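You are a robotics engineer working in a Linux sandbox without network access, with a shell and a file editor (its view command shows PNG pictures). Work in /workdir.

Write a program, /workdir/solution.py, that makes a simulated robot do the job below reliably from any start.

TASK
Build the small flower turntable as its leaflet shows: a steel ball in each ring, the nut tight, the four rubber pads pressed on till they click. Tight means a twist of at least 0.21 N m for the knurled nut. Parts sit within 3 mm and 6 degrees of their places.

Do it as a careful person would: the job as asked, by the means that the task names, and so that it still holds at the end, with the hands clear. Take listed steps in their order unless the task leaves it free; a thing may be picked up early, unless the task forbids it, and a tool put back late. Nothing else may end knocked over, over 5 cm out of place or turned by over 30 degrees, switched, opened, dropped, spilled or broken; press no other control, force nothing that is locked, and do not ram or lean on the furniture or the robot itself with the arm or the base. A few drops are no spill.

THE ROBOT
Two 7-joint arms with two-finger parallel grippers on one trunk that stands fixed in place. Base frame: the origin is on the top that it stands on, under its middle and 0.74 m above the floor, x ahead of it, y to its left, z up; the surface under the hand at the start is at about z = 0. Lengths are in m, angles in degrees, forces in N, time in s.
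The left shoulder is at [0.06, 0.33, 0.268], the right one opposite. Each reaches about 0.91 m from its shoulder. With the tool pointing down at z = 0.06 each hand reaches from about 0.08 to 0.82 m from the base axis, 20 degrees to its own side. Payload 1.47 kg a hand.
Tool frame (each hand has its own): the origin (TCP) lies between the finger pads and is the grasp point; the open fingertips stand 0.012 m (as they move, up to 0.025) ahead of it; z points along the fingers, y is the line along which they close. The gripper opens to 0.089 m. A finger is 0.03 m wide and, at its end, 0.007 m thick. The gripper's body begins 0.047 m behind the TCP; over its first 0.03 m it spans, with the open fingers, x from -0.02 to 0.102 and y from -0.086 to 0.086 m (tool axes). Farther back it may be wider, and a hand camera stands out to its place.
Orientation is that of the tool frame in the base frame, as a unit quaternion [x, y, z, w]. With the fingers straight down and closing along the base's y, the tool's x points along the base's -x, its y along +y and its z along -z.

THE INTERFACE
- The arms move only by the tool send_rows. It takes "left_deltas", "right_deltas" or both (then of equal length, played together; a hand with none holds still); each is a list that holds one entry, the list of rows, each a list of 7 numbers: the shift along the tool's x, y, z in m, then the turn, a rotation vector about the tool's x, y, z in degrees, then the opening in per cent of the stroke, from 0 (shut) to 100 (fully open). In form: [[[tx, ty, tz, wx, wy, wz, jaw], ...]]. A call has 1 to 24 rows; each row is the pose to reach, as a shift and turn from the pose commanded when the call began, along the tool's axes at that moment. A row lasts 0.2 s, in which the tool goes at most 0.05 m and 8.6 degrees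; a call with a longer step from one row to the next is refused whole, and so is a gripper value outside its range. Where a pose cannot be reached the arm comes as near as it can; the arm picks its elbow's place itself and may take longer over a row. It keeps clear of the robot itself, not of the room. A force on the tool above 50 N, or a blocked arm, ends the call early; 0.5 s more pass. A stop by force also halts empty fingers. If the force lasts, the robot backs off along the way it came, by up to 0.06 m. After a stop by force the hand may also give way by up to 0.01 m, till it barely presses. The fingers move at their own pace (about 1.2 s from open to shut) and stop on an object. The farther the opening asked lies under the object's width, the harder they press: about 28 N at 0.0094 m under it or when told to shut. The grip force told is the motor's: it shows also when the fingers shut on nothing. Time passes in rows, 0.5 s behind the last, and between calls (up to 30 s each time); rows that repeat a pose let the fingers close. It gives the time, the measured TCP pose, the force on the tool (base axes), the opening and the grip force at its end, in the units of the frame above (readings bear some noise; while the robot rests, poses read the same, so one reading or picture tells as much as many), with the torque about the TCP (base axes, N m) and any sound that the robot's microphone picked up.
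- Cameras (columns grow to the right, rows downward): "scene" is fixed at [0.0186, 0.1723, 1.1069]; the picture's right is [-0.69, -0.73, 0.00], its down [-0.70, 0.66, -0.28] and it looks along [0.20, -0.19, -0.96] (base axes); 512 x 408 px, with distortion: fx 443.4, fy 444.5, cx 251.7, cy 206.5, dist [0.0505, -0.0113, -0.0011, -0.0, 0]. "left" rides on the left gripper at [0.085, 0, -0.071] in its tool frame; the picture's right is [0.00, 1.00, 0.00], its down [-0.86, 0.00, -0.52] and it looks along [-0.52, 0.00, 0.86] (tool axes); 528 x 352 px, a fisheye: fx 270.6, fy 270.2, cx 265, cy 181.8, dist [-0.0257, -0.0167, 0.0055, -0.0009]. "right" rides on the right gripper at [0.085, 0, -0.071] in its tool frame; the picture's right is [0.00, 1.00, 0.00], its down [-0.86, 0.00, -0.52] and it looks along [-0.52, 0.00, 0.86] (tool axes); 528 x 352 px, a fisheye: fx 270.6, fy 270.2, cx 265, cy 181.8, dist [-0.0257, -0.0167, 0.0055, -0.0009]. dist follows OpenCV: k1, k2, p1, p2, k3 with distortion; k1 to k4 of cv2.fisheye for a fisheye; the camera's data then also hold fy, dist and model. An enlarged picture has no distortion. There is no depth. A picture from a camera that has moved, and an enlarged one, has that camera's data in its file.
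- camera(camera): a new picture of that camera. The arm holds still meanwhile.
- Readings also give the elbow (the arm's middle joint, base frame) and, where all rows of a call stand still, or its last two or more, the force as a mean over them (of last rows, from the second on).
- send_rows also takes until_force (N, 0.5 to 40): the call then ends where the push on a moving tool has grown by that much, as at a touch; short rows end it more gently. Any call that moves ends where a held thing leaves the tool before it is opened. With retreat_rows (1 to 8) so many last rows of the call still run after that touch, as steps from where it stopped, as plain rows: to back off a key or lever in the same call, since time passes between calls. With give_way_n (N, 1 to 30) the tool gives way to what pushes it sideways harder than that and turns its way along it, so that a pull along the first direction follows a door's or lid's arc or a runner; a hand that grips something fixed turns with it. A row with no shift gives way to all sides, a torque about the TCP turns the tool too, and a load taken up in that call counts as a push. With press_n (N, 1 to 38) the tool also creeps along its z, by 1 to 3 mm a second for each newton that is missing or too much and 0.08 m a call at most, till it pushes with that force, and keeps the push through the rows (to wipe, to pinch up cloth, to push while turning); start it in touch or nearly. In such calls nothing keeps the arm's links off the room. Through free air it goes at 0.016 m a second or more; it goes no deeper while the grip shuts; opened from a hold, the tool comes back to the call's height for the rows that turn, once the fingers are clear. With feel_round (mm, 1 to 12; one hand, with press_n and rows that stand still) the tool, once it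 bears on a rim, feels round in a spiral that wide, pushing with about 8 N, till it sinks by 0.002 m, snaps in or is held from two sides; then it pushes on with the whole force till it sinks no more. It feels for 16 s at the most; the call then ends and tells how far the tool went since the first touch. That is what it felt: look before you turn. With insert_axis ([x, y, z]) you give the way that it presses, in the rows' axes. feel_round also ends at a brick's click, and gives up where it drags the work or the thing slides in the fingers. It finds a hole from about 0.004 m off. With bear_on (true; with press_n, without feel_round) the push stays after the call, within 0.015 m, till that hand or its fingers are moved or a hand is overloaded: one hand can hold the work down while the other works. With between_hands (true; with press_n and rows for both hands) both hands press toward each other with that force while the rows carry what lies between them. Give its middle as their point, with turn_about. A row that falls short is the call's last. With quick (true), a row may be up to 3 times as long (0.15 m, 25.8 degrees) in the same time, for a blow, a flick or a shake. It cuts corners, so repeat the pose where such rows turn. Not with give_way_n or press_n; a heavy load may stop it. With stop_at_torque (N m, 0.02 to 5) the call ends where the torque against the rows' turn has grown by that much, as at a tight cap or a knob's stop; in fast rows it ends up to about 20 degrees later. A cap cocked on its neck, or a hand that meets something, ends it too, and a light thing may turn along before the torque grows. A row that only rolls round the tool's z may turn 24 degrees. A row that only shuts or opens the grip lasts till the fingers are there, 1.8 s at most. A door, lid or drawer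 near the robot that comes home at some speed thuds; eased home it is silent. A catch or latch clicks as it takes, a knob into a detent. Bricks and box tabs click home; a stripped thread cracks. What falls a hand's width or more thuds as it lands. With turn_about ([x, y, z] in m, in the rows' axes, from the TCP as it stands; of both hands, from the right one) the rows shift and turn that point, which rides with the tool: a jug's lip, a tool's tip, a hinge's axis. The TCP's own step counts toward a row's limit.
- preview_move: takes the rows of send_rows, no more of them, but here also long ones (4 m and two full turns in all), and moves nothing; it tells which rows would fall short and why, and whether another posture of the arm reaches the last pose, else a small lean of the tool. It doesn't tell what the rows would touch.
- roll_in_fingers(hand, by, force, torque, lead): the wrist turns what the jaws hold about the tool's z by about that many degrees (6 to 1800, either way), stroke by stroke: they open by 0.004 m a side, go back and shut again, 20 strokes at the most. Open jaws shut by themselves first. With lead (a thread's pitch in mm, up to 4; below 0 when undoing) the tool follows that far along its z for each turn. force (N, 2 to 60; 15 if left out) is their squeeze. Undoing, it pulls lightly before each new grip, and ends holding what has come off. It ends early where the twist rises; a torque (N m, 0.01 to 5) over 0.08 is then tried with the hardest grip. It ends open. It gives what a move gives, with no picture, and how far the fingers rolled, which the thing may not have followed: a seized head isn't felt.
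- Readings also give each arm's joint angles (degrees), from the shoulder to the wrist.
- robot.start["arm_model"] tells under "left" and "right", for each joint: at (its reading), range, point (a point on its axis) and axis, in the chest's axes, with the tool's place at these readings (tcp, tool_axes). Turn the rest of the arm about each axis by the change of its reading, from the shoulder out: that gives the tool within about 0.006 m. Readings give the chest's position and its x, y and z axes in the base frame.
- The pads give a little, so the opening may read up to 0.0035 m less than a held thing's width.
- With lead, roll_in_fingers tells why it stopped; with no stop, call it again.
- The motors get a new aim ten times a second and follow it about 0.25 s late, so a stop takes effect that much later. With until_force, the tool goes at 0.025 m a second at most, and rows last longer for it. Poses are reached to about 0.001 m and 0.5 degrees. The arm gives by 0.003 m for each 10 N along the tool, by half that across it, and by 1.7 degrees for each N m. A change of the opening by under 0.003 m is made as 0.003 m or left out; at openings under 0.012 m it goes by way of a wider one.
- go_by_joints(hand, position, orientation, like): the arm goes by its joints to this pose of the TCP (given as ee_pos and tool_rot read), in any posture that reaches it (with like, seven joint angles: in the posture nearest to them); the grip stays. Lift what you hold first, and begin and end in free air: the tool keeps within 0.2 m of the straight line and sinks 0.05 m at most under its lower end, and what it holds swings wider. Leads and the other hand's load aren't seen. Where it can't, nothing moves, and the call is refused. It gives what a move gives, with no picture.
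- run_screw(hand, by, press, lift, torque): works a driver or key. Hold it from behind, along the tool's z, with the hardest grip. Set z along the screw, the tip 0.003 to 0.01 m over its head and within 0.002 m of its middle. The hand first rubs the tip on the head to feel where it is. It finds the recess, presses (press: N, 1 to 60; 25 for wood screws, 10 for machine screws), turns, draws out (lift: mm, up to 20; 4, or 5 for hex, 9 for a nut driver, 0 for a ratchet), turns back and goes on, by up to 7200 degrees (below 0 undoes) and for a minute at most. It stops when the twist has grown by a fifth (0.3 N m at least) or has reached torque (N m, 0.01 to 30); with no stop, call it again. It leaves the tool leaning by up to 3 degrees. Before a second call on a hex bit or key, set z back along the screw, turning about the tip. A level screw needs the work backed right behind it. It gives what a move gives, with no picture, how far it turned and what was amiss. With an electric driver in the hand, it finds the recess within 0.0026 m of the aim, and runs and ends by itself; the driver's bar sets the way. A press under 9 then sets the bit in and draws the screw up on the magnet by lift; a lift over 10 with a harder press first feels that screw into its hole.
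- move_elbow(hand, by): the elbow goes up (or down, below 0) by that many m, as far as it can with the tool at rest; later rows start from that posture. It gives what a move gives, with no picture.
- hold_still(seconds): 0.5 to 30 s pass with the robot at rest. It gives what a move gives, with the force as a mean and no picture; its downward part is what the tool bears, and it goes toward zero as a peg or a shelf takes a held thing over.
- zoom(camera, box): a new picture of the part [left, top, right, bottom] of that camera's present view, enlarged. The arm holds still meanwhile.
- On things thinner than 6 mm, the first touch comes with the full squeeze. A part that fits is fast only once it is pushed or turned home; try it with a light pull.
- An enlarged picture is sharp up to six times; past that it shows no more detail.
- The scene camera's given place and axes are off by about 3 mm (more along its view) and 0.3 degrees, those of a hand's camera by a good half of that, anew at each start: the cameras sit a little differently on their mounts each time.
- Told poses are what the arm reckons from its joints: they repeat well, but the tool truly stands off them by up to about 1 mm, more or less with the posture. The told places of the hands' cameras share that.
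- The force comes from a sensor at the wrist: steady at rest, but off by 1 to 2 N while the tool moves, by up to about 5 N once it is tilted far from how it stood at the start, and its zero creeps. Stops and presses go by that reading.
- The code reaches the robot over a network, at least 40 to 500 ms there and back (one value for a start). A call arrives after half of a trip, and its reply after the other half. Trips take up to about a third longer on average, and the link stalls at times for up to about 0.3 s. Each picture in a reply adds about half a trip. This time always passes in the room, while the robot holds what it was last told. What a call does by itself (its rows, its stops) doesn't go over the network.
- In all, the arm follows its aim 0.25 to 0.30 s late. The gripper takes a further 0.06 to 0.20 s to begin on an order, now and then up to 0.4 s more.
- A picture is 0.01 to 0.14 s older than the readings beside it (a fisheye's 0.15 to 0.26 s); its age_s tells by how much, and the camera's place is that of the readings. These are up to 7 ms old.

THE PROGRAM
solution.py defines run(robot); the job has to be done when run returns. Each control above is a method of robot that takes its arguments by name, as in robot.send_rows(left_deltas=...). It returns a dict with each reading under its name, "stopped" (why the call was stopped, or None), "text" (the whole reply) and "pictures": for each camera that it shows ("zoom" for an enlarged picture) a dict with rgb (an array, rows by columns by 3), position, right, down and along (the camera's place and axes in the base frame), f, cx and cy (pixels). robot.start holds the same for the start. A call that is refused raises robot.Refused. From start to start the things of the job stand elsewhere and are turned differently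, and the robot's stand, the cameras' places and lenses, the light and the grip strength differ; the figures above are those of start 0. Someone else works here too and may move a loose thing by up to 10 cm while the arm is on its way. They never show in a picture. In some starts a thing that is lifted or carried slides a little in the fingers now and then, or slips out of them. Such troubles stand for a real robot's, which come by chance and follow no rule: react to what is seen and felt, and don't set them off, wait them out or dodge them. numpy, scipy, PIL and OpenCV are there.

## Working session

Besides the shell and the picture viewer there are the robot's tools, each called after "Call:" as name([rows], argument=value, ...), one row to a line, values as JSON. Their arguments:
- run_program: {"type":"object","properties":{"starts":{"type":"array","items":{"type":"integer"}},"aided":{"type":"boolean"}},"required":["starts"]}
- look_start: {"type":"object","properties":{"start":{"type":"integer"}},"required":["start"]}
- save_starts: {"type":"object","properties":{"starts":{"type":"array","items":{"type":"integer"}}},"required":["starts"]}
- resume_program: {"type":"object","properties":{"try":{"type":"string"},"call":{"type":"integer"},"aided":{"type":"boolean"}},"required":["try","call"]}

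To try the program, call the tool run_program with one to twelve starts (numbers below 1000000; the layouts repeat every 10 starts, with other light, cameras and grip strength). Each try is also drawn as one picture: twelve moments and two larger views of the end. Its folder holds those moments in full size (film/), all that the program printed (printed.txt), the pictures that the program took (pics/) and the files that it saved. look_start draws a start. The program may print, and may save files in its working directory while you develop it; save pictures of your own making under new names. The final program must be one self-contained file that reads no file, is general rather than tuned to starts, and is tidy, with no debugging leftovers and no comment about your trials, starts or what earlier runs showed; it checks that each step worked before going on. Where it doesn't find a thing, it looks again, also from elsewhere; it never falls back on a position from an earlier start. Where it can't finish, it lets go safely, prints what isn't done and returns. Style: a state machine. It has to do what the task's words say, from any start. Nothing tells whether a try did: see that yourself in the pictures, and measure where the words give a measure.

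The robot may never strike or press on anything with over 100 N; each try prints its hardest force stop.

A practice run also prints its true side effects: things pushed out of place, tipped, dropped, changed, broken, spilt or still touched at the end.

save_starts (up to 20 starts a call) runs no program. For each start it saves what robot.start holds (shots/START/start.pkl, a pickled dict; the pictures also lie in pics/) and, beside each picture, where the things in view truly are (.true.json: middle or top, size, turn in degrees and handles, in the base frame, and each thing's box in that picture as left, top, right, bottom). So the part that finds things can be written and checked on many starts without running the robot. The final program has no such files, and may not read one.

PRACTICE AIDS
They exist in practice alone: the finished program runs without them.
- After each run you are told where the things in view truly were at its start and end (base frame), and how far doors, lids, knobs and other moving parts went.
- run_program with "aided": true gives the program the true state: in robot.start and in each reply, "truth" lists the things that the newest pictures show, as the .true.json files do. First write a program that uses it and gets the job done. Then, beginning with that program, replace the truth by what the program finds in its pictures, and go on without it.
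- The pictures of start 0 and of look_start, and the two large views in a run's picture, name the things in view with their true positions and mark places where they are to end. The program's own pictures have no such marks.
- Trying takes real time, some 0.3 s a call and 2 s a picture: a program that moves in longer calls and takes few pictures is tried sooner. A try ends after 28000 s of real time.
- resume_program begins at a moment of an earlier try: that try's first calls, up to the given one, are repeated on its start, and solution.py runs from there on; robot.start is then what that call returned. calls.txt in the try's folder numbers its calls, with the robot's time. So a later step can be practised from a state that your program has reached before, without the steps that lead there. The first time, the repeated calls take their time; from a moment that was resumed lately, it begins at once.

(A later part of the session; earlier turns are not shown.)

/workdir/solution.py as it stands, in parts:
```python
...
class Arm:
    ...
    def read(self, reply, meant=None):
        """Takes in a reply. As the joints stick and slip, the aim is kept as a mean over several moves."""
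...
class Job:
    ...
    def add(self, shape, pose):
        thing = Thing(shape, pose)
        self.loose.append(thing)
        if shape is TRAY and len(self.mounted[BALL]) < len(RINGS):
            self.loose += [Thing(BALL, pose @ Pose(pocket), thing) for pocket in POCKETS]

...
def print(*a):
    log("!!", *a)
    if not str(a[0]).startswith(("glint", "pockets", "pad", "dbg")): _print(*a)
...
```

```bash
cd /workdir && sed -n 1,470p src/60_job.py
```

```text
# ---------------------------------------------------------------- telling parts in pictures

FLAT = vec(0.01, 0.01, 0.0002, 0, 0, 10)
GOOD_FIT = 0.55
SURE_FIT = {BALL: 0.5, PAD: 0.74}
BALL_GLINT = 0.28


def leaning(pose):
    return 3 < pose.tilt < 45


def lying(pose):
    return 45 <= pose.tilt < 135


def better(found, other, lead):
    return other if other.score > found.score + lead else found


def variants(shape, pose, span=360, step=3.0):
    """The pose turned on the spot through span degrees, or till the shape looks the same again."""
    period, axis, step = (180, UP, 11.0) if lying(pose) else (shape.period, pose.R[:, 2], step)
    span, middle = min(span, period), shape.middle(pose)
    turns = [turn(*axis * angle) for angle in np.arange(-span / 2, span / 2 + 0.1, step)]
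    return [Pose(middle + R @ (pose.p - middle), R @ pose.R) for R in turns]


def resting_ways(shape, place, yaws=(0,)):
    """The poses in which the shape may have come to rest at the place: upright, or fallen over towards the yaws."""
    return [Pose(place)] + [shape.resting(place, turn(z=yaw) @ turn(y=90)) for yaw in yaws if shape in (BUSH, PAD)]


def locate(shape, pose, picture, reach, span=360, freedom=LEVEL):
    """Finds the shape within reach of pose."""
    cell = 0.0007 if shape.small else 0.002
    best = Fit(pose, 0.0)
    for rough in match(shape, variants(shape, pose, span), [picture], reach, cell, 3) + [best]:
        found = fit(shape, rough.pose, [picture], freedom, max(0.002, 1.5 * cell))
        if found.score > best.score and (shape is not BALL or glint(picture, found.pose) > BALL_GLINT):
            best = found
        if best.score > 0.7:
            break
    return best


def locate_leaning(shape, place, picture):
    """Finds a flat part that has one edge on the ground near the place and leans on something."""
    reach, cell = (0.008, 0.0007) if shape.small else (0.024, 0.002)
    fits = []
    for tilt in (14, 28):
        ways = [shape.resting(place, turn(*polar(tilt, angle))) for angle in range(0, 360, 30)]
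        poses = [pose for way in ways for pose in variants(shape, way, step=5.0)]
        fits += [fit(shape, rough.pose, [picture], ANY_WAY, reach / 3) for rough in match(shape, poses, [picture], reach, cell, 2)]
    return max(fits, key=lambda found: found.score)


def identify(shape, pose, picture, reach):
    """Locates a loose thing, which may lean or have fallen over; a pad may have either end up or ahead."""
    def either_end(found):
        flipped = Pose(2 * shape.middle(found.pose) - found.pose.p, found.pose.R @ turn(y=180))
        return better(found, fit(shape, flipped, [picture], window=0.001), 0.02) if shape is PAD else found

    place = vec(*shape.middle(pose)[:2], shape.foot(pose))
    found = either_end(locate(shape, pose, picture, reach, 24))
    if shape in (BUSH, PAD) and found.score < 0.85:
        for way in resting_ways(shape, place, (0, 45, 90, 135)):
            found = better(found, either_end(locate(shape, way, picture, reach, 44)), 0.03)
    if shape is not BALL and found.score < 0.8:
        found = better(found, fit(shape, found.pose, [picture], ANY_WAY, min(0.008, shape.radius / 4)), 0.15)
    if shape in (CAGE, DISC, WASHER, NUT) and found.score < 0.7:
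        found = better(found, locate_leaning(shape, place if shape.small else place * (1, 1, 0), picture), 0.1)
    if found.pose.tilt < 3:
        found.pose.R = turn(z=found.pose.yaw)
    rise = shape.foot(found.pose) - shape.foot(pose)
    sight = found.pose.p - picture.camera.p if leaning(found.pose) or abs(rise) > 0.002 else UP
    if shape.small or abs(rise) < 0.003 and not (leaning(pose) or leaning(found.pose)):
        found.pose.p -= sight * rise / sight[2]
    return found


def glint(picture, pose):
    """How far small bright spots stand out within the outline of a ball at this pose: a polished ball mirrors the lamps."""
    middle = BALL.middle(pose)
    steps = 0.0005 * np.arange(-20, 21)
    grid = np.stack(np.meshgrid(steps, steps, 0.0), -1)[:, :, 0]
    pixels = picture.project(middle + grid @ swing(UP, unit(picture.camera.p - middle)).T)
    light = np.log(picture.sample(pixels, 0.0003 * picture.pixels_per_metre(middle)).mean(-1) + 8)
    spots = cv2.morphologyEx(light, cv2.MORPH_TOPHAT, cv2.getStructuringElement(cv2.MORPH_ELLIPSE, (13, 13)))
    return np.quantile(spots[norm(grid) < 0.005], 0.97)


def held_at(shape, expected, picture):
    """The pose of a part that hangs upright in the fingers; it may have slid down in them."""
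    found = fit(shape, expected, [picture], vec(0.002, 0.002, 0.0003, 0.5, 0.5, 2))
    if found.score < 0.75:
        for slide in (0.002, 0.004, 0.006, 0.008):
            other = fit(shape, expected.shifted(-UP * slide), [picture], vec(0.0005, 0.0005, 0.002, 0.5, 0.5, 2))
            found = other if other.score > max(found.score + 0.1, 0.6) else found
    if found.score < 0.4 or norm((found.pose.p - expected.p)[:2]) > 0.003:
        raise Trouble(f"the {shape.name} has shifted in the fingers")
    return found.pose


def sits_at(shape, pose, picture, doubt=False):
    """Whether the part is seen at this pose. In doubt, a ball may be perched on a rim; the nut may be high on its thread."""
    if shape is BALL:
        return glint(picture, pose) > BALL_GLINT and not (doubt and norm(locate(BALL, pose, picture, 0.014).pose.p - pose.p) > 0.005)
    for lift in np.arange(0, 0.013 if shape is NUT else 0.001, 0.003):
        found = fit(shape, pose.shifted(UP * lift), [picture], vec(0.001, 0.001, 0.0005, 0, 0, 2), 0.0015)
        if found.score > (0.62 if shape is NUT else 0.5) and norm(found.pose.p - pose.p - UP * lift) < 0.003:
            return True
    return False


# ---------------------------------------------------------------- the job

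@dataclass(eq=False)
class Thing:
    shape: Shape
    pose: Pose
    holder: "Thing" = None                          # the block, for a ball in one of its pockets


@dataclass
class Handling:
    count: int
    width: float        # between the fingers
    play: float         # how much wider the fingers open round it
    tip: float          # the fingertips' height over its foot
    rim: float          # its foot's height where it meets the spindle, bush, ring or peg
    seat: float         # its foot's height when it is home


PARTS = {
    BUSH: Handling(1, 0.018, 0.014, 0.012, SPINDLE_TOP, BASE_TOP),
    CAGE: Handling(1, 0.034, 0.008, SPOKE_TOP, 0.049, BASE_TOP),
    BALL: Handling(8, 0.016, 0.012, 0.0036, 0.029, BASE_TOP),
    DISC: Handling(1, 0.036, 0.016, 0.002, 0.049, 0.036),
    WASHER: Handling(1, 0.028, 0.012, 0.001, SPINDLE_TOP, 0.049),
    NUT: Handling(1, 0.030, 0.012, 0.001, SPINDLE_TOP, 0.057),
    PAD: Handling(4, 0.024, 0.012, 0.008, PEG_TOP, DISC_TOP),
}


@dataclass
class Sliding:
    holds: np.ndarray   # where the fingertips may take the thing
    width: float        # between the fingers there
    play: float
    needs: list         # the points of it that the hands have to get at
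    space: float        # how far these should be from posts and walls
    limit: float        # how far it may be slid in all


SLIDING = {
    BASE: Sliding(vec((0, 0, 0.051)), 0.008, 0.036, [ORIGIN], 0.14, 0.12),
    CAGE: Sliding(RINGS + UP * 0.003, 0.024, 0.010, [ORIGIN], 0.11, 0.12),
    DISC: Sliding(PEGS + UP * 0.014, 0.008, 0.020, [ORIGIN], 0.11, 0.12),
    TRAY: Sliding(vec((0, -0.07, 0.004), (0, 0.07, 0.004)), 0.080, 0.009, POCKETS, 0.05, 0.04),
}
PIN_TIP = Shape("pin", "plain", 0.004, 0.0, solids=[([(0.004, -0.005), (0.004, -0.0011), (0.0029, 0)], ORIGIN)])
THREAD_START = 0.064
THREAD_PITCH_MM = 1.25
TIGHTENING_TORQUE = 0.3
HOVER = 0.06
TIPPED_BACK = tool_axes(0, -56)
MOST_TRIES = 10
MOST_STEPS = 120


def tilt_tipped_back(shape, held_axes):
    """The tilt that is left to a held part when the hand tips back as far as it can. A bush stands on either end."""
    tilt = Pose(ORIGIN, TIPPED_BACK @ held_axes).tilt
    return min(tilt, 180 - tilt) if shape is BUSH else tilt


class State(Enum):
    SURVEY = auto()
    CALIBRATE = auto()
    INSPECT = auto()
    SEARCH = auto()
    APPROACH = auto()
    PICK = auto()
    SLIDE = auto()
    NUDGE = auto()
    MOUNT = auto()
    TIGHTEN = auto()
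    PRESS = auto()
    SET_DOWN = auto()
    RECOVER = auto()
    FINISHED = auto()


class Job:
    def __init__(self, robot):
        self.arms = [Arm(robot, "right"), Arm(robot, "left")]
        self.arm = None                             # the one at work; the other is parked
        self.room = Room()
        self.base = None
        self.levels = {}                            # the table's height there, as each arm reckons it
        self.turns = {CAGE: 0.0, DISC: 0.0}
        self.loose = []
        self.mounted = {shape: set() for shape in PARTS}
        self.nut_tight = False
        self.clicked = set()                        # the pegs whose pads are pressed home
        self.kind = BUSH                            # the kind of part being worked on
        self.part, self.grip = None, None
        self.tried = []                             # the grips tried so far: shape, its place, tool axes
        self.last_seen = {}                         # by shape: where one that has gone missing was last
        self.slid = dict.fromkeys(SLIDING, 0.0)
        self.best = 0                               # the most parts that have been on so far
        self.tries, self.steps = 0, 0               # mishaps and states gone through since then

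    # ---- what is known

    @property
    def centre(self):
        return self.base.pose.p

    def seat(self, shape, index=0):
        offset = ORIGIN
        if shape is BALL:
            offset = turn(z=self.turns[CAGE]) @ RINGS[index]
        if shape is PAD:
            offset = turn(z=self.turns[DISC]) @ PEGS[index]
        return Pose(self.centre + offset + UP * PARTS[shape].seat, turn(z=self.turns.get(shape, 0)))

    def top(self):
        """The shape by which the turntable is known from above, and its pose."""
        return (DISC_FACE, self.seat(DISC)) if self.mounted[DISC] else (BASE, self.base.pose)

    def stack(self):
        return [Thing(shape, self.seat(shape, index)) for shape in PARTS for index in self.mounted[shape]]

    def terrain(self, without=None):
        things = [self.base] + self.stack() * (without is not self.base) + self.loose
        return Terrain([thing for thing in things if not without or without not in (thing, thing.holder)], self.room)

    def relocate(self, thing, pose):
        change = pose @ thing.pose.inv()
        for other in self.loose + [self.base]:
            if thing in (other, other.holder):
                other.pose = change @ other.pose

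    def forget(self, thing):
        self.loose = [other for other in self.loose if thing not in (other, other.holder)]

    def lose(self, thing):
        self.forget(thing)
        self.last_seen[thing.shape] = thing.pose.p

    def add(self, shape, pose):
        thing = Thing(shape, pose)
        self.loose.append(thing)
        if shape is TRAY and len(self.mounted[BALL]) < len(RINGS):
            self.loose += [Thing(BALL, pose @ Pose(pocket), thing) for pocket in POCKETS]

    def grips_tried(self, thing):
        return [R for shape, place, R in self.tried if shape is thing.shape and norm(place - thing.pose.p) < 0.02]

    def space(self, thing, shift=ORIGIN):
        """By how much the thing has more room for the arms than it needs."""
        how = SLIDING[thing.shape]
        return self.room.leeway(thing.pose.at_height(0.22) @ how.needs + shift, *(arm.other_shoulder for arm in self.arms)) - how.space

    def may_slide(self, thing):
        return thing.shape in SLIDING and self.space(thing) < 0 and self.slid[thing.shape] < SLIDING[thing.shape].limit - 0.01

    def disc_astray(self):
        """Whether the disc is due but isn't known to lie clear of the turntable, which it may then hide."""
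        return self.kind is DISC and not self.mounted[DISC] and not any(
            thing.shape is DISC and norm((thing.pose.p - self.centre)[:2]) > BASE.radius + DISC.radius - 0.005
            for thing in self.loose)

    def undone(self):
        left = [f"{shape.name} ({how.count - len(self.mounted[shape])} to go)"
                for shape, how in PARTS.items() if len(self.mounted[shape]) < how.count]
        return left + ["tightening the nut"] * (not self.nut_tight) + ["pressing the pads home"] * (len(self.clicked) < len(PEGS))

    # ---- getting about

    def withdraw(self, arm):
        """Takes the hand up into the free air before the robot, where it may go by joints."""
        if arm.pose.p[2] < 0.32:
            point = vec(0.33, -0.22 * arm.joints.sense, 0.40)
            spin = np.clip(arm.joints.spin(arm.pose), -160, 160)
            try:
                arm.travel(Pose(point, tool_axes(arm.joints.azimuth(point) - 180 - spin)), self.terrain())
            except Trouble:
                arm.rise(0.34 - arm.pose.p[2])

    def park(self, arm):
        self.withdraw(arm)
        arm.jump(Pose(vec(0.30, -0.33 * arm.joints.sense, 0.52), tool_axes(-90 * arm.joints.sense)))

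    def take(self, arm):
        if self.arm not in (None, arm):
            self.park(self.arm)
        self.arm = arm

    def go(self, pose):
        self.arm.travel(pose, self.terrain())

    def cheapest(self, options, opening, terrain, give=0.0, also=HOVER):
        """Of options (price, arm, pose, ...), the cheapest that has room and is in reach, also so much higher."""
        def rolling(arm, pose):
            spin = arm.joints.spin(pose)
            return 2 * ramp(abs(spin), 140, 170) + abs(spin - arm.joints.spin(arm.pose)) / 200

        queue = sorted((price + rolling(arm, pose), False, index) for index, (price, arm, pose, *_) in enumerate(options))
        while queue and queue[0][0] < np.inf:
            price, whole, index = heapq.heappop(queue)
            arm, pose = options[index][1:3]
            if not whole:
                heapq.heappush(queue, (price + terrain.crowding(pose, opening, arm.other_shoulder, give), True, index))
            elif arm.joints.reaches(pose) and arm.joints.reaches(pose.shifted(UP * also)):
                return options[index][1:]
        raise Trouble("there is no room or reach for the hand")

    def detour(self, arm, point):
        """A price for using this arm at this point."""
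        return 3 * (arm is not self.arm) + 60 * max(0.0, arm.joints.sense * point[1] - 0.06)

    def hover(self, point, arms, lean=0.0, anchor=ORIGIN, also=0.0):
        """Brings the anchor, a point in the tool frame, to the point, with any of the arms and any yaw."""
        turned = [tool_axes(yaw, lean) for yaw in range(0, 360, 15)]
        options = [(self.detour(arm, point), arm, Pose(point - R @ anchor, R)) for arm in arms for R in turned]
        arm, pose = self.cheapest(options, STROKE, self.terrain(), also=also)
        self.take(arm)
        self.go(pose)

    # ---- looking for things

    def overlook(self, spot):
        """Brings a camera high over the spot, or as near to that as there is room."""
        options = []
        for arm, x, y in itertools.product(self.arms, np.arange(0.2, 0.51, 0.03), np.arange(-0.15, 0.4, 0.03)):
            eye, R = vec(x, -y * arm.joints.sense, 0.44), tool_axes(-90 * arm.joints.sense, -12)
            aside = (eye - spot)[:2] - (0, 0.03 * arm.joints.sense)
            options.append((100 * norm(aside) + 3 * (arm is not self.arm), arm, Pose(eye - R @ CAMERA.p, R)))
        arm, pose = self.cheapest(options, STROKE, self.terrain(), also=0.0)
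        self.take(arm)
        self.withdraw(arm)
        arm.jump(pose)
        if arm.opening < STROKE:
            arm.set_fingers(STROKE)

    def sweep(self, shape, near, levels):
        """Looks for the shape from above, first round near and then all over the table."""
        grid = [vec(x, y, 0) for x in (0.08, 0.3, 0.52) for y in np.linspace(*self.room.walls, 11)[1::2]]
        for spot in [vec(*near[:2], 0)] + sorted(grid, key=lambda spot: norm(spot - near)):
            with suppress(Trouble):
                self.overlook(spot + polar(0.05 * bool(self.tries > 1), 40 * self.tries))
                if pose := self.pick_out(shape, spot, levels):
                    return pose
        self.tries += 2
        raise Trouble(f"the {shape.name} is nowhere to be seen")

    def pick_out(self, shape, spot, levels):
        """The pose of one more thing of this shape that rests near the spot on one of the levels, if there is one."""
        picture = self.arm.look(spot, 0.15 + shape.radius)
        terrain, walls = self.terrain(), Terrain([], self.room)
        taken = [(thing.shape.middle(thing.pose), thing.shape.radius) for thing in self.loose + self.stack() if thing.shape.small]
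        taken.append((self.centre + UP * SPINDLE_TOP, 0.008))
        if shape is PAD:
            taken += [(self.seat(DISC) @ slot, 0.02) for slot in SLOTS]     # a dark slot looks like a lying pad

        def is_free(middle, level):
            sight = unit(middle - picture.camera.p)
            return (all(norm(np.cross(sight, other - middle)) > radius + 0.002 for other, radius in taken)
                    and abs(np.median(terrain.under(middle + ring_points(0.7 * shape.radius))) - level) < 0.005
                    and walls.under(middle) < 0.005 and self.room.leeway(middle[None]) > 0)

        def examine(pose):
            return identify(shape, pose, self.arm.look(shape.middle(pose), shape.radius + 0.02), 0.006)

        cell = 0.0007 if shape is BALL else 0.0012 if shape.small else 0.003
        guesses = [(guess, level) for level in levels for way in resting_ways(shape, spot + UP * level)
                   for guess in match(shape, variants(shape, way, step=5.0), [picture], 0.15, cell, 25 if shape.small else 2)]
        sure, doubtful = SURE_FIT.get(shape, 0.62), []
        for guess, level in sorted(guesses, key=lambda entry: -entry[0].score):
            middle = shape.middle(guess.pose)
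            if guess.score > 0.2 and (not shape.small or is_free(middle, level)):
                found = examine(guess.pose)
                if found.score > sure:
                    return found.pose
                if found.score > sure - 0.15:
                    doubtful.append(found)
                taken.append((middle, 0.002))
        for found in sorted(doubtful, key=lambda found: -found.score)[:2]:
            self.hover(shape.middle(found.pose) + UP * 0.1, [self.arm])
            found = examine(found.pose)
            if found.score > sure:
                return found.pose
        return None

    def find_turntable(self):
        shape, pose = self.top()
        self.centre[:2] = self.sweep(shape, self.centre, [pose.p[2]]).p[:2]
        raise Trouble("the turntable has been moved")

    def look_at(self, thing):
        """Corrects a thing's place by a close picture, or forgets the thing if it has gone."""
        shape, pose = self.top() if thing is self.base else (thing.shape, thing.pose)
        picture = self.arm.look(shape.middle(pose), shape.radius + 0.018)
        found = identify(shape, pose, picture, 0.014)
        if found.score < (0.45 if thing is self.base else GOOD_FIT):
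            if thing is self.base:
                self.find_turntable()
            print(f"The {shape.name} isn't where it was; looking for it.")
            self.lose(thing)
            self.tries += 1
            return False
        self.relocate(thing, Pose(thing.pose.p + found.pose.p - pose.p) if thing is self.base else found.pose)
        for ball in [other for other in self.loose if other.holder is thing]:
            if picture.sees(BALL.points(ball.pose)).all() and not sits_at(BALL, ball.pose, picture):
                self.loose.remove(ball)
        return True

    def line_up(self, thing, grip):
        """Goes over a grip and looks at the thing. Returns the corrected grip, or None if much has changed."""
        before = thing.pose
        self.tried.append((thing.shape, before.p.copy(), grip.R))
        self.go(grip.shifted(UP * HOVER))
        if not self.look_at(thing.holder or thing) or thing not in self.loose + [self.base]:
            return None
        change = thing.pose @ before.inv()
        if norm(change @ grip.p - grip.p) > 0.008 or norm(turn_vector(change.R)) > 6:
            self.tried.pop()
            return None
        return change @ grip

    # ---- states

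    def survey(self):
        """Looks over the table from high up and maps the parts and the room."""
        self.take(None)
        for arm in sorted(self.arms, key=lambda arm: arm.joints.outreach(arm.angles), reverse=self.tries % 2):
            arm.set_fingers(STROKE)
            arm.tuck(0.42)
            self.park(arm)
        pictures = []
        for arm in self.arms:
            own = []
            for y, lean in ((0.0, -12), (0.17, -10), (0.32, -8)):
                R = tool_axes(-90 * arm.joints.sense, lean)
                arm.jump(Pose(vec(0.32 + 0.02 * (self.tries % 3), -y * arm.joints.sense, 0.44) - R @ CAMERA.p, R))
                own.append(arm.overview())
            arm.table = table_chroma(own)
            for picture in own:
                picture.table = arm.table
            pictures += own
            self.park(arm)

        def candidates(shape, z=0.0, cell=0.003, count=1):
            poses = variants(shape, Pose(vec(0.33, 0, z)), step=5.0)
            return [found.pose for found in match(shape, poses, pictures, (0.29, 0.58), cell, count) if found.score > 0.2]

        turntable = candidates(DISC_FACE, PARTS[DISC].seat) if self.mounted[DISC] else candidates(BASE)
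        if not turntable:
            raise Trouble("the base isn't in sight")
        self.base, self.loose = Thing(BASE, Pose(vec(*turntable[0].p[:2], 0))), []
        for shape in (CAGE, DISC, TRAY):
            for pose in candidates(shape) if not self.mounted.get(shape) else ():
                self.add(shape, pose)
        self.room = map_room(pictures, self.loose + [self.base])
        for arm, wall in zip(self.arms, self.room.walls):
            arm.joints.elbow_room = max(0.45, abs(wall) - 0.035)
        for shape in (NUT, BUSH, PAD, WASHER):
```

```bash
cd /workdir && sed -n 471,920p src/60_job.py
```

```text
            terrain = self.terrain()
            clear = [pose for pose in candidates(shape, 0.0, 0.0015, 40) if terrain.under(pose.p, 0.012) < 0.005]
            for pose in clear[:PARTS[shape].count - len(self.mounted[shape])]:
                self.add(shape, pose)
        return State.CALIBRATE

    def calibrate(self):
        """Finds how a hand's camera truly sits: feels the base's height, then sees it from three sides."""
        if self.may_slide(self.base):
            self.part = self.base
            return State.SLIDE
        arm = next((arm for arm in self.arms[::-1] if arm not in self.levels), None)
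        if arm is None:
            return State.INSPECT

        def sight(radius):
            arm.call("hold_still", seconds=0.5)
            picture = arm.look(self.centre + UP * BASE_TOP, radius)
            found = locate(BASE, self.base.pose, picture, 0.02, freedom=ANY_WAY)
            if found.score < GOOD_FIT:
                self.find_turntable()
            return picture, found.pose.p

        self.hover(self.centre + UP * 0.17, [arm], also=-0.13)
        first, self.centre[:] = sight(0.11)
        feel = Pose(vec(*self.centre[:2], BASE_TOP + fingertip(0.04)), tool_axes(arm.pose.yaw))
        arm.opening = 0.04
        arm.move(feel.shifted(UP * 0.06))
        if not arm.lower(feel.p[2] - 0.005) or abs(arm.pose.p[2] - feel.p[2]) > 0.004:
            raise Trouble("the base's top wasn't felt at its height")
        level = self.centre[2] = arm.pose.p[2] - fingertip(arm.gap) - BASE_TOP
        arm.rise(0.07)
        arm.set_fingers(STROKE)
        pictures, terrain = [first], self.terrain()
        for spin in (-115, 0, 115):
            pose = Pose(self.centre + UP * 0.115, tool_axes(arm.joints.azimuth(self.centre) - 180 - spin))
            if terrain.crowding(pose, STROKE, arm.other_shoulder) < 4:
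                arm.jump(pose)
                pictures.append(sight(0.09)[0])
        found = fit(BASE, self.base.pose, pictures, vec(0.01, 0.01, 0, 0.3, 0.3, 0), 0.005,
                    mount_freedom=vec(0.002, 0.002, 0.003, 0.2, 0.2, 0.2))
        if found.score < 0.7:
            raise Trouble("the pictures of the base don't agree")
        arm.mount, self.levels[arm] = arm.mount @ found.mount, level
        return State.CALIBRATE

    def inspect(self):
        """Looks at the turntable from above and takes from the picture where it is and what is on it."""
        if self.disc_astray():
            return State.APPROACH
        height = 0.21 if self.kind is PAD else 0.16     # from lower down the fingers would hide the tall pads
        self.hover(self.centre + UP * height, [self.arm] if self.arm else self.arms)
        self.centre[2] = self.levels[self.arm]
        picture = self.arm.look(self.centre + UP * 0.035, 0.105)
        covered = bool(self.mounted[DISC])
        found = locate(*self.top(), picture, 0.012, freedom=FLAT)
        if found.score < 0.45:
            if covered and self.kind is DISC:
                self.mounted[DISC].clear()
                raise Trouble("the disc isn't in its place")
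            self.find_turntable()
        self.centre[:2] = found.pose.p[:2]
        if covered:
            self.turns[DISC] = found.pose.yaw
        elif self.kind in (CAGE, BALL, DISC):
            self.turns[CAGE] = locate(CAGE, self.seat(CAGE), picture, 0.004, freedom=FLAT).pose.yaw
        expected = len(self.mounted[self.kind])
        for shape in {self.kind, BALL if self.kind is DISC and not covered else self.kind}:
            self.mounted[shape] = {index for index in range(PARTS[shape].count)
                                   if sits_at(shape, self.seat(shape, index), picture, doubt=bool(self.tries))}
        if len(self.mounted[self.kind]) < expected:
            raise Trouble(f"a {self.kind.name} isn't in its place")
        progress = sum(map(len, self.mounted.values()))
        if progress > self.best:
            self.best, self.tries, self.steps = progress, 0, 0
        if self.mounted[NUT] and not self.nut_tight:
            return State.TIGHTEN
        self.clicked &= self.mounted[PAD]
        if self.mounted[PAD] - self.clicked:
            return State.PRESS
        due = [shape for shape, how in PARTS.items() if len(self.mounted[shape]) < how.count]
        if not due:
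            return State.FINISHED
        self.kind = due[0]
        self.loose = [thing for thing in self.loose if thing.shape in due or thing.shape is TRAY]
        return State.APPROACH

    def search(self):
        """Looks for a part that isn't where it was, or has fallen."""
        shape = self.kind
        if shape is BALL and not any(thing.shape is TRAY for thing in self.loose):
            shape = TRAY
        levels = [0.0]
        if shape.small:
            levels += [DISC_TOP] if self.mounted[DISC] else [DISC.height, BASE_TOP] + [BASE_TOP + CAGE.height] * (shape is BALL)
        elif shape is not TRAY:
            levels += [BASE_TOP, 2 * BASE_TOP]
        self.add(shape, self.sweep(shape, self.last_seen.pop(shape, self.centre), levels))
        return State.INSPECT if shape is DISC else State.APPROACH

    def approach(self):
        """Chooses the next part and a grip for it, and looks at it from right above that grip."""
        known = [thing for thing in self.loose if thing.shape is self.kind]
        missing = len(known) + len(self.mounted[self.kind]) < PARTS[self.kind].count
        if not known or missing and self.kind in self.last_seen:
            return State.SEARCH
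        part = min(known, key=lambda thing: (len(self.grips_tried(thing)), bool(thing.holder), self.room.leeway(thing.pose.p[None])))
        self.part = part.holder or part
        may_slide, attempts = self.may_slide(self.part), len(self.grips_tried(part))
        try:
            arm, grip = self.plan_grip(part)
        except Trouble:
            if may_slide:
                return State.SLIDE
            if self.part.shape.small and attempts < 3:
                return State.NUDGE
            self.lose(part)
            raise
        if may_slide and attempts > 1:
            return State.SLIDE
        if arm is not self.arm:
            self.take(arm)
            return State.INSPECT
        arm.opening = PARTS[self.kind].width + PARTS[self.kind].play
        self.part, self.grip = part, self.line_up(part, grip)
        return State.PICK if self.grip else State.APPROACH

    def plan_grip(self, part):
        """The best grip is a plain one from above; where room is short it may lean, be off centre or be high.

        For a part that has fallen over, the best grip is one in which the wrist can stand it up.
        """
        shape, how, pose = part.shape, PARTS[part.shape], part.pose
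        foot, tip = shape.foot(pose), 0.001 if lying(pose) else how.tip
        highest = shape.height * (0.45 if shape is BALL else 0.62)
        yaws, leans, offsets, lifts = range(0, 360, 10), (0, 6, 12, 18, 24), (0, -0.005, 0.005, -0.01, 0.01), (0, 0.003, 0.006)
        if lying(pose):
            yaws = bearing(pose.R[:, 2]) + np.arange(0, 360, 90 if shape is PAD else 180)
        elif not shape.small:
            yaws, leans, offsets = pose.yaw + np.arange(0, 360, 180 if shape is DISC else 15), (0,), (0,)
        terrain, tried, options = self.terrain(part), self.grips_tried(part), []
        waist = shape.middle(pose) + ring_points(shape.radius, count=8)
        for yaw, lean, offset in itertools.product(yaws, leans, offsets):
            R = tool_axes(yaw, lean)
            along = offset + (-0.003 if lying(pose) else min(lean / 1500, 0.01))
            uncovered = tip + (0.015 - along) * np.tan(np.radians(lean))
            grip = Pose(shape.middle(pose) - R @ vec(along, 0, fingertip(how.width)), R)
            grip.p[2] += foot + tip - lowest_finger(grip, how.width)
            if leaning(pose):
                R = swing(UP, pose.R[:, 2]) @ R
                grip = Pose(pose @ (UP * tip) - R @ vec(offset, 0, fingertip(how.width)), R)
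            price = (lean if pose.tilt < 45 else tilt_tipped_back(shape, R.T @ pose.R)) / 2 + 1500 * abs(offset)
            price += sum(3 for earlier in tried if norm(turn_vector(R @ earlier.T)) < 25)
            price += 30 * terrain.hidden(waist, grip @ CAMERA.p + UP * HOVER) if shape.small else 0
            options += [(price + 2500 * lift + self.detour(arm, grip.p), arm, grip.shifted(UP * lift))
                        for arm in self.arms for lift in lifts
                        if abs(along) < 0.0125 and (not (offset or lift) or uncovered + lift < highest)]
        return self.cheapest(options, how.width + how.play, terrain, 0.001)

    def ground_below(self, part, ends):
        """How far the fingers' ends, beside the part, are over something even that shows its height; else None."""
        if part.shape is CAGE:
            return (part.pose.inv() @ ends)[:, 2].min() - SPOKE_TOP
        terrain = self.terrain(part)
        drops = [terrain.clearance(ends + polar(0.002, angle)) for angle in range(0, 360, 90)]
        even = np.ptp(drops) < 0.0005 and ends[:, 2].min() - drops[0] > part.shape.foot(part.pose) - 0.002
        return drops[0] if even and not leaning(part.pose) else None

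    def pick(self):
        """Grips the part and lifts it. Where they can, the fingers first feel its height."""
        arm, part, grip = self.arm, self.part, self.grip
        shape, how = part.shape, PARTS[part.shape]
        axis = part.pose.R[:, 2] if leaning(part.pose) else UP
        ends = grip @ finger_ends(arm.opening)
        tips, drop = (ends @ axis).min(), self.ground_below(part, ends)
        arm.settle(grip.shifted(axis * ((shape.points(part.pose) @ axis).max() + 0.004 - tips)))
        depth = (arm.aim.p - grip.p) @ axis
        if drop is None:
            down, error = not arm.advance(-axis * depth) or (arm.pose.p - grip.p) @ axis < 0.002, ORIGIN
        else:
            down = arm.advance(-axis * (depth + drop + 0.004))
            error = axis * (((arm.pose @ finger_ends(arm.gap)) @ axis).min() - tips + drop)
        if not down or norm(error) > 0.003:
            raise Trouble(f"the fingers didn't get down beside the {shape.name}")
        arm.move(grip.shifted(error))
        if shape is CAGE:       # its hub is so low that the fingertips, nearly shut, go down on the spokes again
            arm.set_fingers(how.width + 0.002)
            arm.advance(-axis * 0.004)
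        arm.close_on(shape, how.width)
        held = arm.pose.inv() @ part.pose.shifted(error)
        if shape is BALL:
            held = Pose(BALL.middle(held) + UP * BALL.radius, FINGERS_DOWN)
        held.p[1] = 0.0
        plain = grip.tilt > 178 and norm(held.p - UP * (fingertip(how.width) + how.tip)) < 0.002
        afresh = part.pose.tilt > 3 or self.disc_astray() or (shape is NUT and not plain)
        self.forget(part)
        arm.load, arm.load_width = Thing(shape, held), how.width
        arm.rise(0.016)
        return State.SET_DOWN if afresh else State.MOUNT

    def slide(self):
        """Slides a large thing that stands too near a post or a wall out to where the hands can get at it."""
        thing, how = self.part, SLIDING[self.part.shape]
        outline = thing.pose @ thing.shape.edges(UP)[0]
        others = self.terrain(thing)
        outline = outline[others.under(outline, 0.008) == 0]
        shifts = [polar(length, angle) for angle in range(0, 360, 15)
                  for length in np.arange(0.01, how.limit - self.slid[thing.shape] + 0.001, 0.01)]
        free = [shift for shift in shifts if not any(others.under(outline + shift * share, 0.008).any() for share in np.arange(1, 0, -0.15))]
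        shift = max(free + [ORIGIN], key=lambda shift: min(self.space(thing, shift), 0.01) - 0.2 * norm(shift))
        options = []
        for hold, yaw, lean in itertools.product(thing.pose @ how.holds, range(0, 360, 15), (0, 8)):
            grip = Pose(hold.copy(), tool_axes(thing.pose.yaw + yaw, lean))
            grip.p += grip.R @ vec(0, 0, -fingertip(how.width))
            grip.p[2] += hold[2] - lowest_finger(grip, how.width)
            ahead = unit(shift) @ (hold - thing.pose.p)
            options += [(lean / 2 - 100 * ahead + self.detour(arm, hold), arm, grip) for arm in self.arms]
        self.slid[thing.shape] += 0.003
        arm, grip = self.cheapest(options, how.width + how.play, self.terrain(), 0.001)
        self.take(arm)
        arm.opening = how.width + how.play
        grip = self.line_up(thing, grip)
        if grip:
            arm.settle(grip.shifted(UP * 0.025))
            if arm.lower(grip.p[2]) and arm.pose.p[2] > grip.p[2] + 0.003:
                raise Trouble(f"the fingers didn't get down beside the {thing.shape.name}")
            arm.close_on(thing.shape, how.width)
            arm.advance(shift + UP * 0.001, 25.0)
            shift = (arm.pose.p - grip.p) * (1, 1, 0)
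            self.slid[thing.shape] += norm(shift)
            self.relocate(thing, thing.pose.shifted(shift))
            arm.set_fingers(how.width + how.play)
            arm.rise(0.05)
        return State.CALIBRATE if thing is self.base else State.APPROACH

    def nudge(self):
        """Pushes a small part that leaves no room for a grip out into the open, with the shut fingertips."""
        part, shape = self.part, self.part.shape
        middle, ground = shape.middle(part.pose), shape.foot(part.pose)
        terrain, others, tips = self.terrain(), self.terrain(part), finger_ends(0.0)
        self.lose(part)
        self.tries += 1
        options = []
        for angle, length, aside in itertools.product(range(0, 360, 15), (0.03, 0.06), (0, -0.005, 0.005, -0.01, 0.01)):
            shift = polar(length + 0.015, angle)
            place = middle + polar(length, angle)
            if abs(others.under(place, 0.012) - ground) > 0.004:
                continue
            behind = middle + polar(0.03, angle + 180) + polar(aside, angle + 90)
            price = 400 * abs(aside) + 20 * length + sum(4 for margin in (0.02, 0.03) if others.under(place, margin) > ground + 0.004)
            for yaw in (angle - 90, angle + 90):
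                start = Pose(vec(*behind[:2], ground + 0.003 + fingertip(0.0)), tool_axes(yaw))
                if all(others.clearance(start @ tips + shift * share, 0.002) > 0 for share in np.linspace(0, 1, 6)):
                    options += [(price + self.detour(arm, middle), arm, start, shift) for arm in self.arms]
        arm, start, shift = self.cheapest(options, 0.0, terrain)
        self.loose.append(part)
        self.take(arm)
        arm.opening = 0.0
        start = self.line_up(part, start)
        if start:
            if arm.lower(start.p[2]) and arm.pose.p[2] > start.p[2] + 0.003:
                raise Trouble(f"the fingers didn't get down beside the {shape.name}")
            arm.advance(shift, 5.0)
            self.forget(part)
            self.last_seen[shape] = arm.pose.p
            arm.rise(0.05)
        return State.APPROACH

    def mount(self):
        """Carries the part over its place, lines the two up by a close picture and lowers it home."""
        arm, load = self.arm, self.arm.load
        shape, how = load.shape, PARTS[load.shape]
        options = [(0.0, arm, Pose(self.seat(shape, index).p, turn(z=angle)) @ load.pose.inv(), index)
                   for index in set(range(how.count)) - self.mounted[shape]
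                   for angle in self.turns[CAGE] + np.arange(0, 360, 45 if shape is DISC else 15)]
        _, home, index = self.cheapest(options, how.width + 0.008, self.terrain(), 0.008)
        seat = self.seat(shape, index)

        def with_foot_at(height):
            return home.shifted(UP * (height - how.seat))

        wide_bore = shape in (CAGE, DISC)
        over = with_foot_at(SPINDLE_TOP + 0.01 if wide_bore else how.rim + (0.013 if shape is BALL else 0.03))
        self.go(over)
        arm.settle(over)
        if wide_bore and arm.lower(with_foot_at(how.rim + 0.003).p[2]):
            if arm.pose.p[2] > with_foot_at(how.rim + 0.012).p[2]:
                raise Trouble(f"the {shape.name} doesn't go over the spindle")
            arm.rise(0.003)
        tip = seat.p + UP * ((SPINDLE_TOP if wide_bore else how.rim) - how.seat)
        expected = arm.pose @ load.pose
        picture = arm.look((tip + shape.middle(expected)) / 2, 0.04 if shape is BALL else 0.03)
        if shape is not BALL:
            load.pose = arm.pose.inv() @ held_at(shape, expected, picture)
        mark, mark_pose = (CAGE, self.seat(CAGE)) if shape is BALL else (PIN_TIP, Pose(tip))
        freedom = vec(0.001, 0.001, 0, 0, 0, 2 * (shape is BALL))
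        found = fit(mark, mark_pose, [picture], freedom, 0.002)
        if found.score < 0.7:
            found = better(found, fit(mark, mark_pose, [picture], 2 * freedom, 0.004), 0.1)
        if found.score < 0.4:
            raise Trouble(f"the {mark.name} isn't under the {shape.name}")
        home = home.shifted((found.pose @ mark_pose.inv() @ seat).p - (home @ load.pose).p)
        arm.settle(with_foot_at(how.rim + 0.003))
        self.insert(with_foot_at(THREAD_START) if shape is NUT else home)
        if wide_bore:
            self.turns[shape] = (arm.pose @ load.pose).yaw
        self.mounted[shape].add(index)
        arm.load = None
        if shape is NUT:
            return State.TIGHTEN
        arm.set_fingers(how.width + 0.008)
        arm.rise(0.04)
        return State.INSPECT

    def insert(self, home):
        arm = self.arm
        reached = home.p[2] + {BALL: 0.009, PAD: 0.004}.get(arm.load.shape, 0.0025)
        arm.lower(home.p[2] - 0.003, 4.0)
        for spiral in (2, 3, 5):
            if arm.pose.p[2] > reached:
                arm.send([arm.aim] * 2, press_n=8, feel_round=spiral)
        if arm.pose.p[2] > reached:
            raise Trouble(f"the {arm.load.shape.name} doesn't go home")

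    def press(self):
        """Presses a pad that sits on its peg home with the shut fingertips."""
        arm, index = self.arm, min(self.mounted[PAD] - self.clicked)
        top = self.seat(PAD, index).p + UP * PAD.height
        arm.opening = 0.0
        self.hover(top + UP * 0.015, [arm], anchor=UP * fingertip(0.0))
        if not arm.lower(top[2] + fingertip(0.0) - 0.004):
            raise Trouble("the pad wasn't felt on its peg")
        arm.heard = ""
        for force in (22.0, 34.0):
            if "snap" not in arm.heard:
                arm.lower(arm.pose.p[2] - 0.018, force)
        if "snap" not in arm.heard and arm.pose.p[2] - fingertip(arm.gap) > top[2] + 0.0006:
            raise Trouble("the pad doesn't click")
        self.clicked.add(index)
        arm.rise(0.03)
        arm.opening = 0.04
        return State.INSPECT

    def tighten(self):
        """Rolls the nut down till the twist is reached; if it was let go, it is first felt for and taken again."""
        arm, how = self.arm, PARTS[NUT]
        if arm.opening > how.width:
            arm.opening = 0.016
            tips = UP * fingertip(arm.opening)
            self.hover(self.centre + UP * (SPINDLE_TOP + NUT.height + 0.008), [arm], anchor=tips)
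            if not arm.lower(self.centre[2] + SPINDLE_TOP + tips[2] - 0.003):
                raise Trouble("the nut wasn't felt on the spindle")
            grip = arm.pose.shifted(UP * (fingertip(how.width) + how.tip - NUT.height) - tips)
            arm.rise(0.003)
            arm.set_fingers(how.width + how.play)
            arm.move(grip, 0.005)
        arm.opening = how.width + how.play
        for _ in range(4):
            arm.read(arm.call("roll_in_fingers", hand=arm.side, by=1080, force=15,
                              torque=TIGHTENING_TORQUE, lead=THREAD_PITCH_MM))
            if arm.stopped:
                break
        down = arm.pose.p[2] - fingertip(how.width) - how.tip < self.seat(NUT).p[2] + 0.004
        self.nut_tight = down and "torque asked for" in arm.stopped
        if not self.nut_tight:
            raise Trouble("the nut didn't get tight")
        self.kind = PAD
        arm.rise(0.04)
        return State.INSPECT

    def set_down(self):
        """Puts the held part on a free spot of the table, as upright as the grip allows, to be taken afresh."""
        arm, load = self.arm, self.arm.load
        shape, how = load.shape, PARTS[load.shape]
        tool, tilt = swing(load.pose.R[:, 2], UP), 0.0
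        if Pose(ORIGIN, tool).tilt < 135:
            tool, tilt = TIPPED_BACK, tilt_tipped_back(shape, load.pose.R)
        if tilt > 30 and lying(arm.pose @ load.pose):
            tool = arm.pose.R
        terrain = self.terrain()
        spots = vec(*itertools.product(np.arange(0.18, 0.56, 0.02), np.arange(-0.42, 0.43, 0.02), (0.0,)))
        free = list(spots[terrain.under(spots, max(0.024, shape.radius + 0.012)) == 0])
        free.sort(key=lambda spot: norm(spot - arm.pose.p) + 0.3 * (self.room.leeway(spot[None]) < 0.15)
                  + (tilt > 30 and terrain.under(spot, 0.11) > 0.024))
        options = [(rank / 30, arm, shape.resting(spot, turn(z=angle) @ tool @ load.pose.R) @ load.pose.inv(), spot)
                   for rank, spot in enumerate(free[:120:3]) for angle in range(0, 360, 20)]
        _, pose, spot = self.cheapest(options, how.width + how.play, terrain, 0.004)
        self.go(pose.shifted(UP * 0.02))
        arm.lower(pose.p[2] - 0.008)
        arm.load = None
        self.add(shape, Pose(spot, turn(z=(pose @ load.pose).yaw)))
        arm.set_fingers(how.width + how.play)
        arm.rise(0.05)
        return State.INSPECT

    def let_go(self):
        """Lowers the held part onto whatever is under it."""
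        arm = self.arm
        arm.load = None
        arm.lower(0.0)
        arm.set_fingers(arm.gap + 0.012)
        arm.rise(0.1)

    def recover(self):
        """Gets the hand clear after a mishap and has another look."""
        self.tries += 1
        arm = self.arm
        if arm and arm.load:
            with suppress(Trouble):
                arm.rise(max(0.01, SPINDLE_TOP + 0.015 - arm.load.shape.foot(arm.pose @ arm.load.pose)))
                self.set_down()
        if arm and arm.load:
            self.let_go()
        if arm and arm.pose.p[2] < 0.2:
            self.last_seen[self.kind] = arm.pose.p
        if arm and arm.pose.p[2] < 0.13:
            arm.set_fingers(max(arm.opening, arm.gap + 0.008))
            arm.rise(0.14 - arm.pose.p[2])
        if self.tries > MOST_TRIES:
            return State.FINISHED
        return State.SURVEY if self.base is None or self.tries % 3 == 0 else State.CALIBRATE

    def leave(self):
        """Puts down what is still held and takes the hands away."""
        if self.arm and self.arm.load:
            self.let_go()
        self.take(None)

    def run(self):
        state = State.SURVEY
        while state is not State.FINISHED and self.steps < MOST_STEPS:
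            self.steps += 1
            try:
                state = getattr(self, state.name.lower())()
            except Trouble as trouble:
                print(f"{state.name}: {trouble}.")
                state = State.RECOVER
        try:
            self.leave()
        except Trouble as trouble:
            print(f"While leaving: {trouble}.")
        print("Not done: " + ", ".join(self.undone()) + "." if self.undone() else "The turntable is built.")


def run(robot):
    Job(robot).run()
```

```bash
cd /workdir && cat dev/build.sh && dev/build.sh && wc -l solution.py && (python3 -m pyflakes solution.py 2>&1 | head; python3 -m pycodestyle --max-line-length=130 solution.py 2>&1 | head -30); awk 'length>125 {print FILENAME": "FNR": "length}' src/*.py; python3 - <<'E'
import ast,re
s=open('solution.py').read()
t=ast.parse(s)
names=set()
for n in ast.walk(t):
    if isinstance(n,(ast.FunctionDef,ast.ClassDef)): names.add(n.name)
    if isinstance(n,ast.Name) and isinstance(n.ctx,ast.Store): names.add(n.id)
    if isinstance(n,ast.Attribute) and isinstance(n.ctx,ast.Store): names.add(n.attr)
    if isinstance(n,ast.alias): names.add((n.asname or n.name))
    if isinstance(n,ast.arg): names.add(n.arg)
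for n in sorted(names):
    if len(re.findall(r'\b'+re.escape(n)+r'\b',s))<2: print('once:',n)
E
```

```text
#!/bin/bash
cd /workdir; cat src/*.py "$@" > solution.py; python3 -m py_compile solution.py && wc -l solution.py
1811 solution.py
1811 solution.py
python3.13: No module named pyflakes
python3.13: No module named pycodestyle
src/40_terrain.py: 103: 135
src/50_arm.py: 240: 141
src/50_arm.py: 287: 130
src/60_job.py: 54: 131
src/60_job.py: 108: 133
src/60_job.py: 265: 135
src/60_job.py: 268: 126
src/60_job.py: 279: 130
src/60_job.py: 364: 130
src/60_job.py: 380: 126
src/60_job.py: 565: 128
src/60_job.py: 577: 133
src/60_job.py: 606: 127
src/60_job.py: 679: 141
src/60_job.py: 720: 134
once: __matmul__
once: approach
once: calibrate
once: inspect
once: nudge
once: pick
once: press
once: recover
once: search
once: survey
once: tighten
```

```bash
cd /workdir && cat dev/fb.sh; echo ----; cat dev/log.py; echo ----; ls dev; echo; cat dev/fault.py 2>/dev/null
```

```text
#!/bin/bash
# usage: dev/fb.sh '{("ball",1):"r"}'
cd /workdir; python3 - "$1" <<'P'
import sys
open('/tmp/fault.py','w').write(open('/workdir/dev/log.py').read()+open('/workdir/dev/fault.py').read().replace('@@',sys.argv[1]))
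P
dev/build.sh /tmp/fault.py
----


# ---- development log
import time as _time
np.set_printoptions(precision=2, suppress=True, linewidth=200)
_LOG = open("log.txt", "w"); _N = [0]; _T = [0.0]; _print = print
def log(*a): _print(*a, file=_LOG, flush=True)
def print(*a):
    log("!!", *a)
    if not str(a[0]).startswith(("glint", "pockets", "pad", "dbg")): _print(*a)
_fit = fit
def fit(shape, pose, pictures, *a, **k):
    f = _fit(shape, pose, pictures, *a, **k); _N[0] += 1
    log(f"    fit#{_N[0]} {shape.name} score {f.score:.2f} at {f.pose.p*1000} moved {(f.pose.p-pose.p)*1000} yaw {f.pose.yaw:.1f} tilt {f.pose.tilt:.1f}" + (f" mount {f.mount.p*1000} {turn_vector(f.mount.R)}" if norm(f.mount.p) else ""))
    pic = pictures[-1]; im = pic.rgb[:, :, ::-1].astype("u1").copy()
    placed = pic.camera @ f.mount.inv() @ pic.camera.inv() @ f.pose
    pts, px, ac, found = pic.find_edges(shape, placed, 0.0005)
    for (u, v), ok in zip(pic.project(placed @ pts), found):
        cv2.circle(im, (int(u*16), int(v*16)), 16, (0, 255, 0) if ok else (0, 0, 255), -1, cv2.LINE_AA, 4)
    cv2.imwrite(f"f{_N[0]:03d}_{shape.name[:6].replace(' ','')}.jpg", im)
    return f
_call = Arm.call
def _logged(self, control, **k):
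    r = _call(self, control, **k)
    if "time" in r:
        _T[0] = r["time"]; s = self.side; rows = k.get(s + "_deltas", [[]])[0]
        opts = {a: b for a, b in k.items() if a in ("until_force", "press_n", "feel_round", "by", "torque")}
        log(f"  {r['time']:6.1f} {s[0]} {control[:5]} n={len(rows)} {opts or ''} p={vec(*r[s+'_ee_pos'])*1000} gap={r[s+'_finger_gap']*1000:.1f} F={r[s+'_ft_force']} sw={r[s+'_joint angles'][0]-r[s+'_joint angles'][2]:.0f} q4,7={[round(r[s+'_joint angles'][i]) for i in (3,6)]} out={self.joints.outreach(vec(*r[s+'_joint angles'])):.3f} {(r['stopped'] or '').replace('the force on the tool changed by as much as was asked','TOUCH')[:90]} {r.get('heard') or ''}")
    return r
Arm.call = _logged
def _wrap(name):
    f = getattr(Job, name)
    def g(self):
        log(f"== {name} {self.kind.name} t={_T[0]}")
        out = f(self)
        if name == "survey":
            for t in self.loose: t.shape is not BALL and log("    ", t.shape.name, t.pose.p*1000, round(t.pose.yaw))
            cv2.imwrite("terrain.png", (np.sqrt(self.terrain().heights()/0.35)*255).astype("u1")[::-1, ::-1])
            import pickle; pickle.dump(dict(centre=self.centre, heights=self.room.heights, walls=self.room.walls, loose=[(t.shape.name, t.pose.p, t.pose.R) for t in self.loose if t.shape is not BALL]), open(f"survey{_T[0]:.0f}.pkl", "wb")); log("    walls", self.room.walls)
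        return out
    setattr(Job, name, g)
for _s in State:
    if hasattr(Job, _s.name.lower()): _wrap(_s.name.lower())

_glint = glint
def glint(picture, pose):
    g = _glint(picture, pose); log(f"    glint {g:.2f} at {pose.p*1000}"); return g
----
build.sh
ed.py
exp1.py
exp2.py
exp3.py
exp4.py
exp5.py
exp6.py
fault.py
fb.sh
fit0.py
ins.py
lib0.py
log.py
m1.py
m2.py
m3.py
mont.py
sim.py
v.py



# ---- development: drops parts on purpose.  FAULTS: name -> (drops, lowest share); "stop": name ends the try once that is on
import random as _random
FAULTS = @@
_rng = [None]; _count = {}; _job = [None]; _mounting = [False]
_travel, _follow, _mount, _inspect = Arm.travel, Arm.follow, Job.mount, Job.inspect
def _f_mount(self):
    _job[0] = self; _mounting[0] = True
    try: return _mount(self)
    finally: _mounting[0] = False
def _f_inspect(self):
    out = _inspect(self)
    if any(s.name == FAULTS.get("stop") and len(self.mounted[s]) == PARTS[s].count for s in PARTS):
        _print("STOP: reached"); self.undone = lambda: []; return State.FINISHED
    return out
def _f_travel(self, goal, terrain):
    self.fault = None
    if self.load and _mounting[0]:
        name = self.load.shape.name
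        n = _count[name] = _count.get(name, 0) + 1
        if _rng[0] is None: _rng[0] = _random.Random(str(self.robot.start["left_ee_pos"]) + str(FAULTS) + str(self.robot.start["pictures"]["scene"]["f"]))
        drops, low = FAULTS.get(name, (0, 0))
        if n <= drops: self.fault = _rng[0].uniform(low, 1); _job[0].tries = _job[0].steps = 0
    return _travel(self, goal, terrain)
def _f_follow(self, path):
    share, self.fault = getattr(self, "fault", None), None
    if share is None: return _follow(self, path)
    k = min(len(path), max(1, int(share * len(path)) + 2))
    if k > 24: _follow(self, path[:k - 24])
    poses = path[max(0, k - 24):k]
    steps = [self.aim.inv() @ pose for pose in poses]
    rows = [[*s.p.tolist(), *turn_vector(s.R).tolist(), float(np.clip(100 * (self.opening if i < len(steps) - 3 else self.load_width + 0.012) / STROKE, 0, 100))] for i, s in enumerate(steps)]
    load, self.load = self.load, None
    self.read(self.call("send_rows", **{f"{self.side}_deltas": [rows]}), poses[-1])
    log(f"!! FAULT {load.shape.name} share {share:.2f} at {(self.pose @ load.pose).p * 1000} t={_T[0]}")
    self.load = load; _quiet[0] = True
    self.send([self.aim])
_quiet = [False]; _print2 = print
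def print(*a):
    if _quiet[0] and "slipped" in a[0]: _quiet[0] = False; log("!!", *a); _print(a[0].split()[2], end=" ")
    else: _print2(*a)
Arm.travel, Arm.follow, Job.mount, Job.inspect = _f_travel, _f_follow, _f_mount, _f_inspect
```

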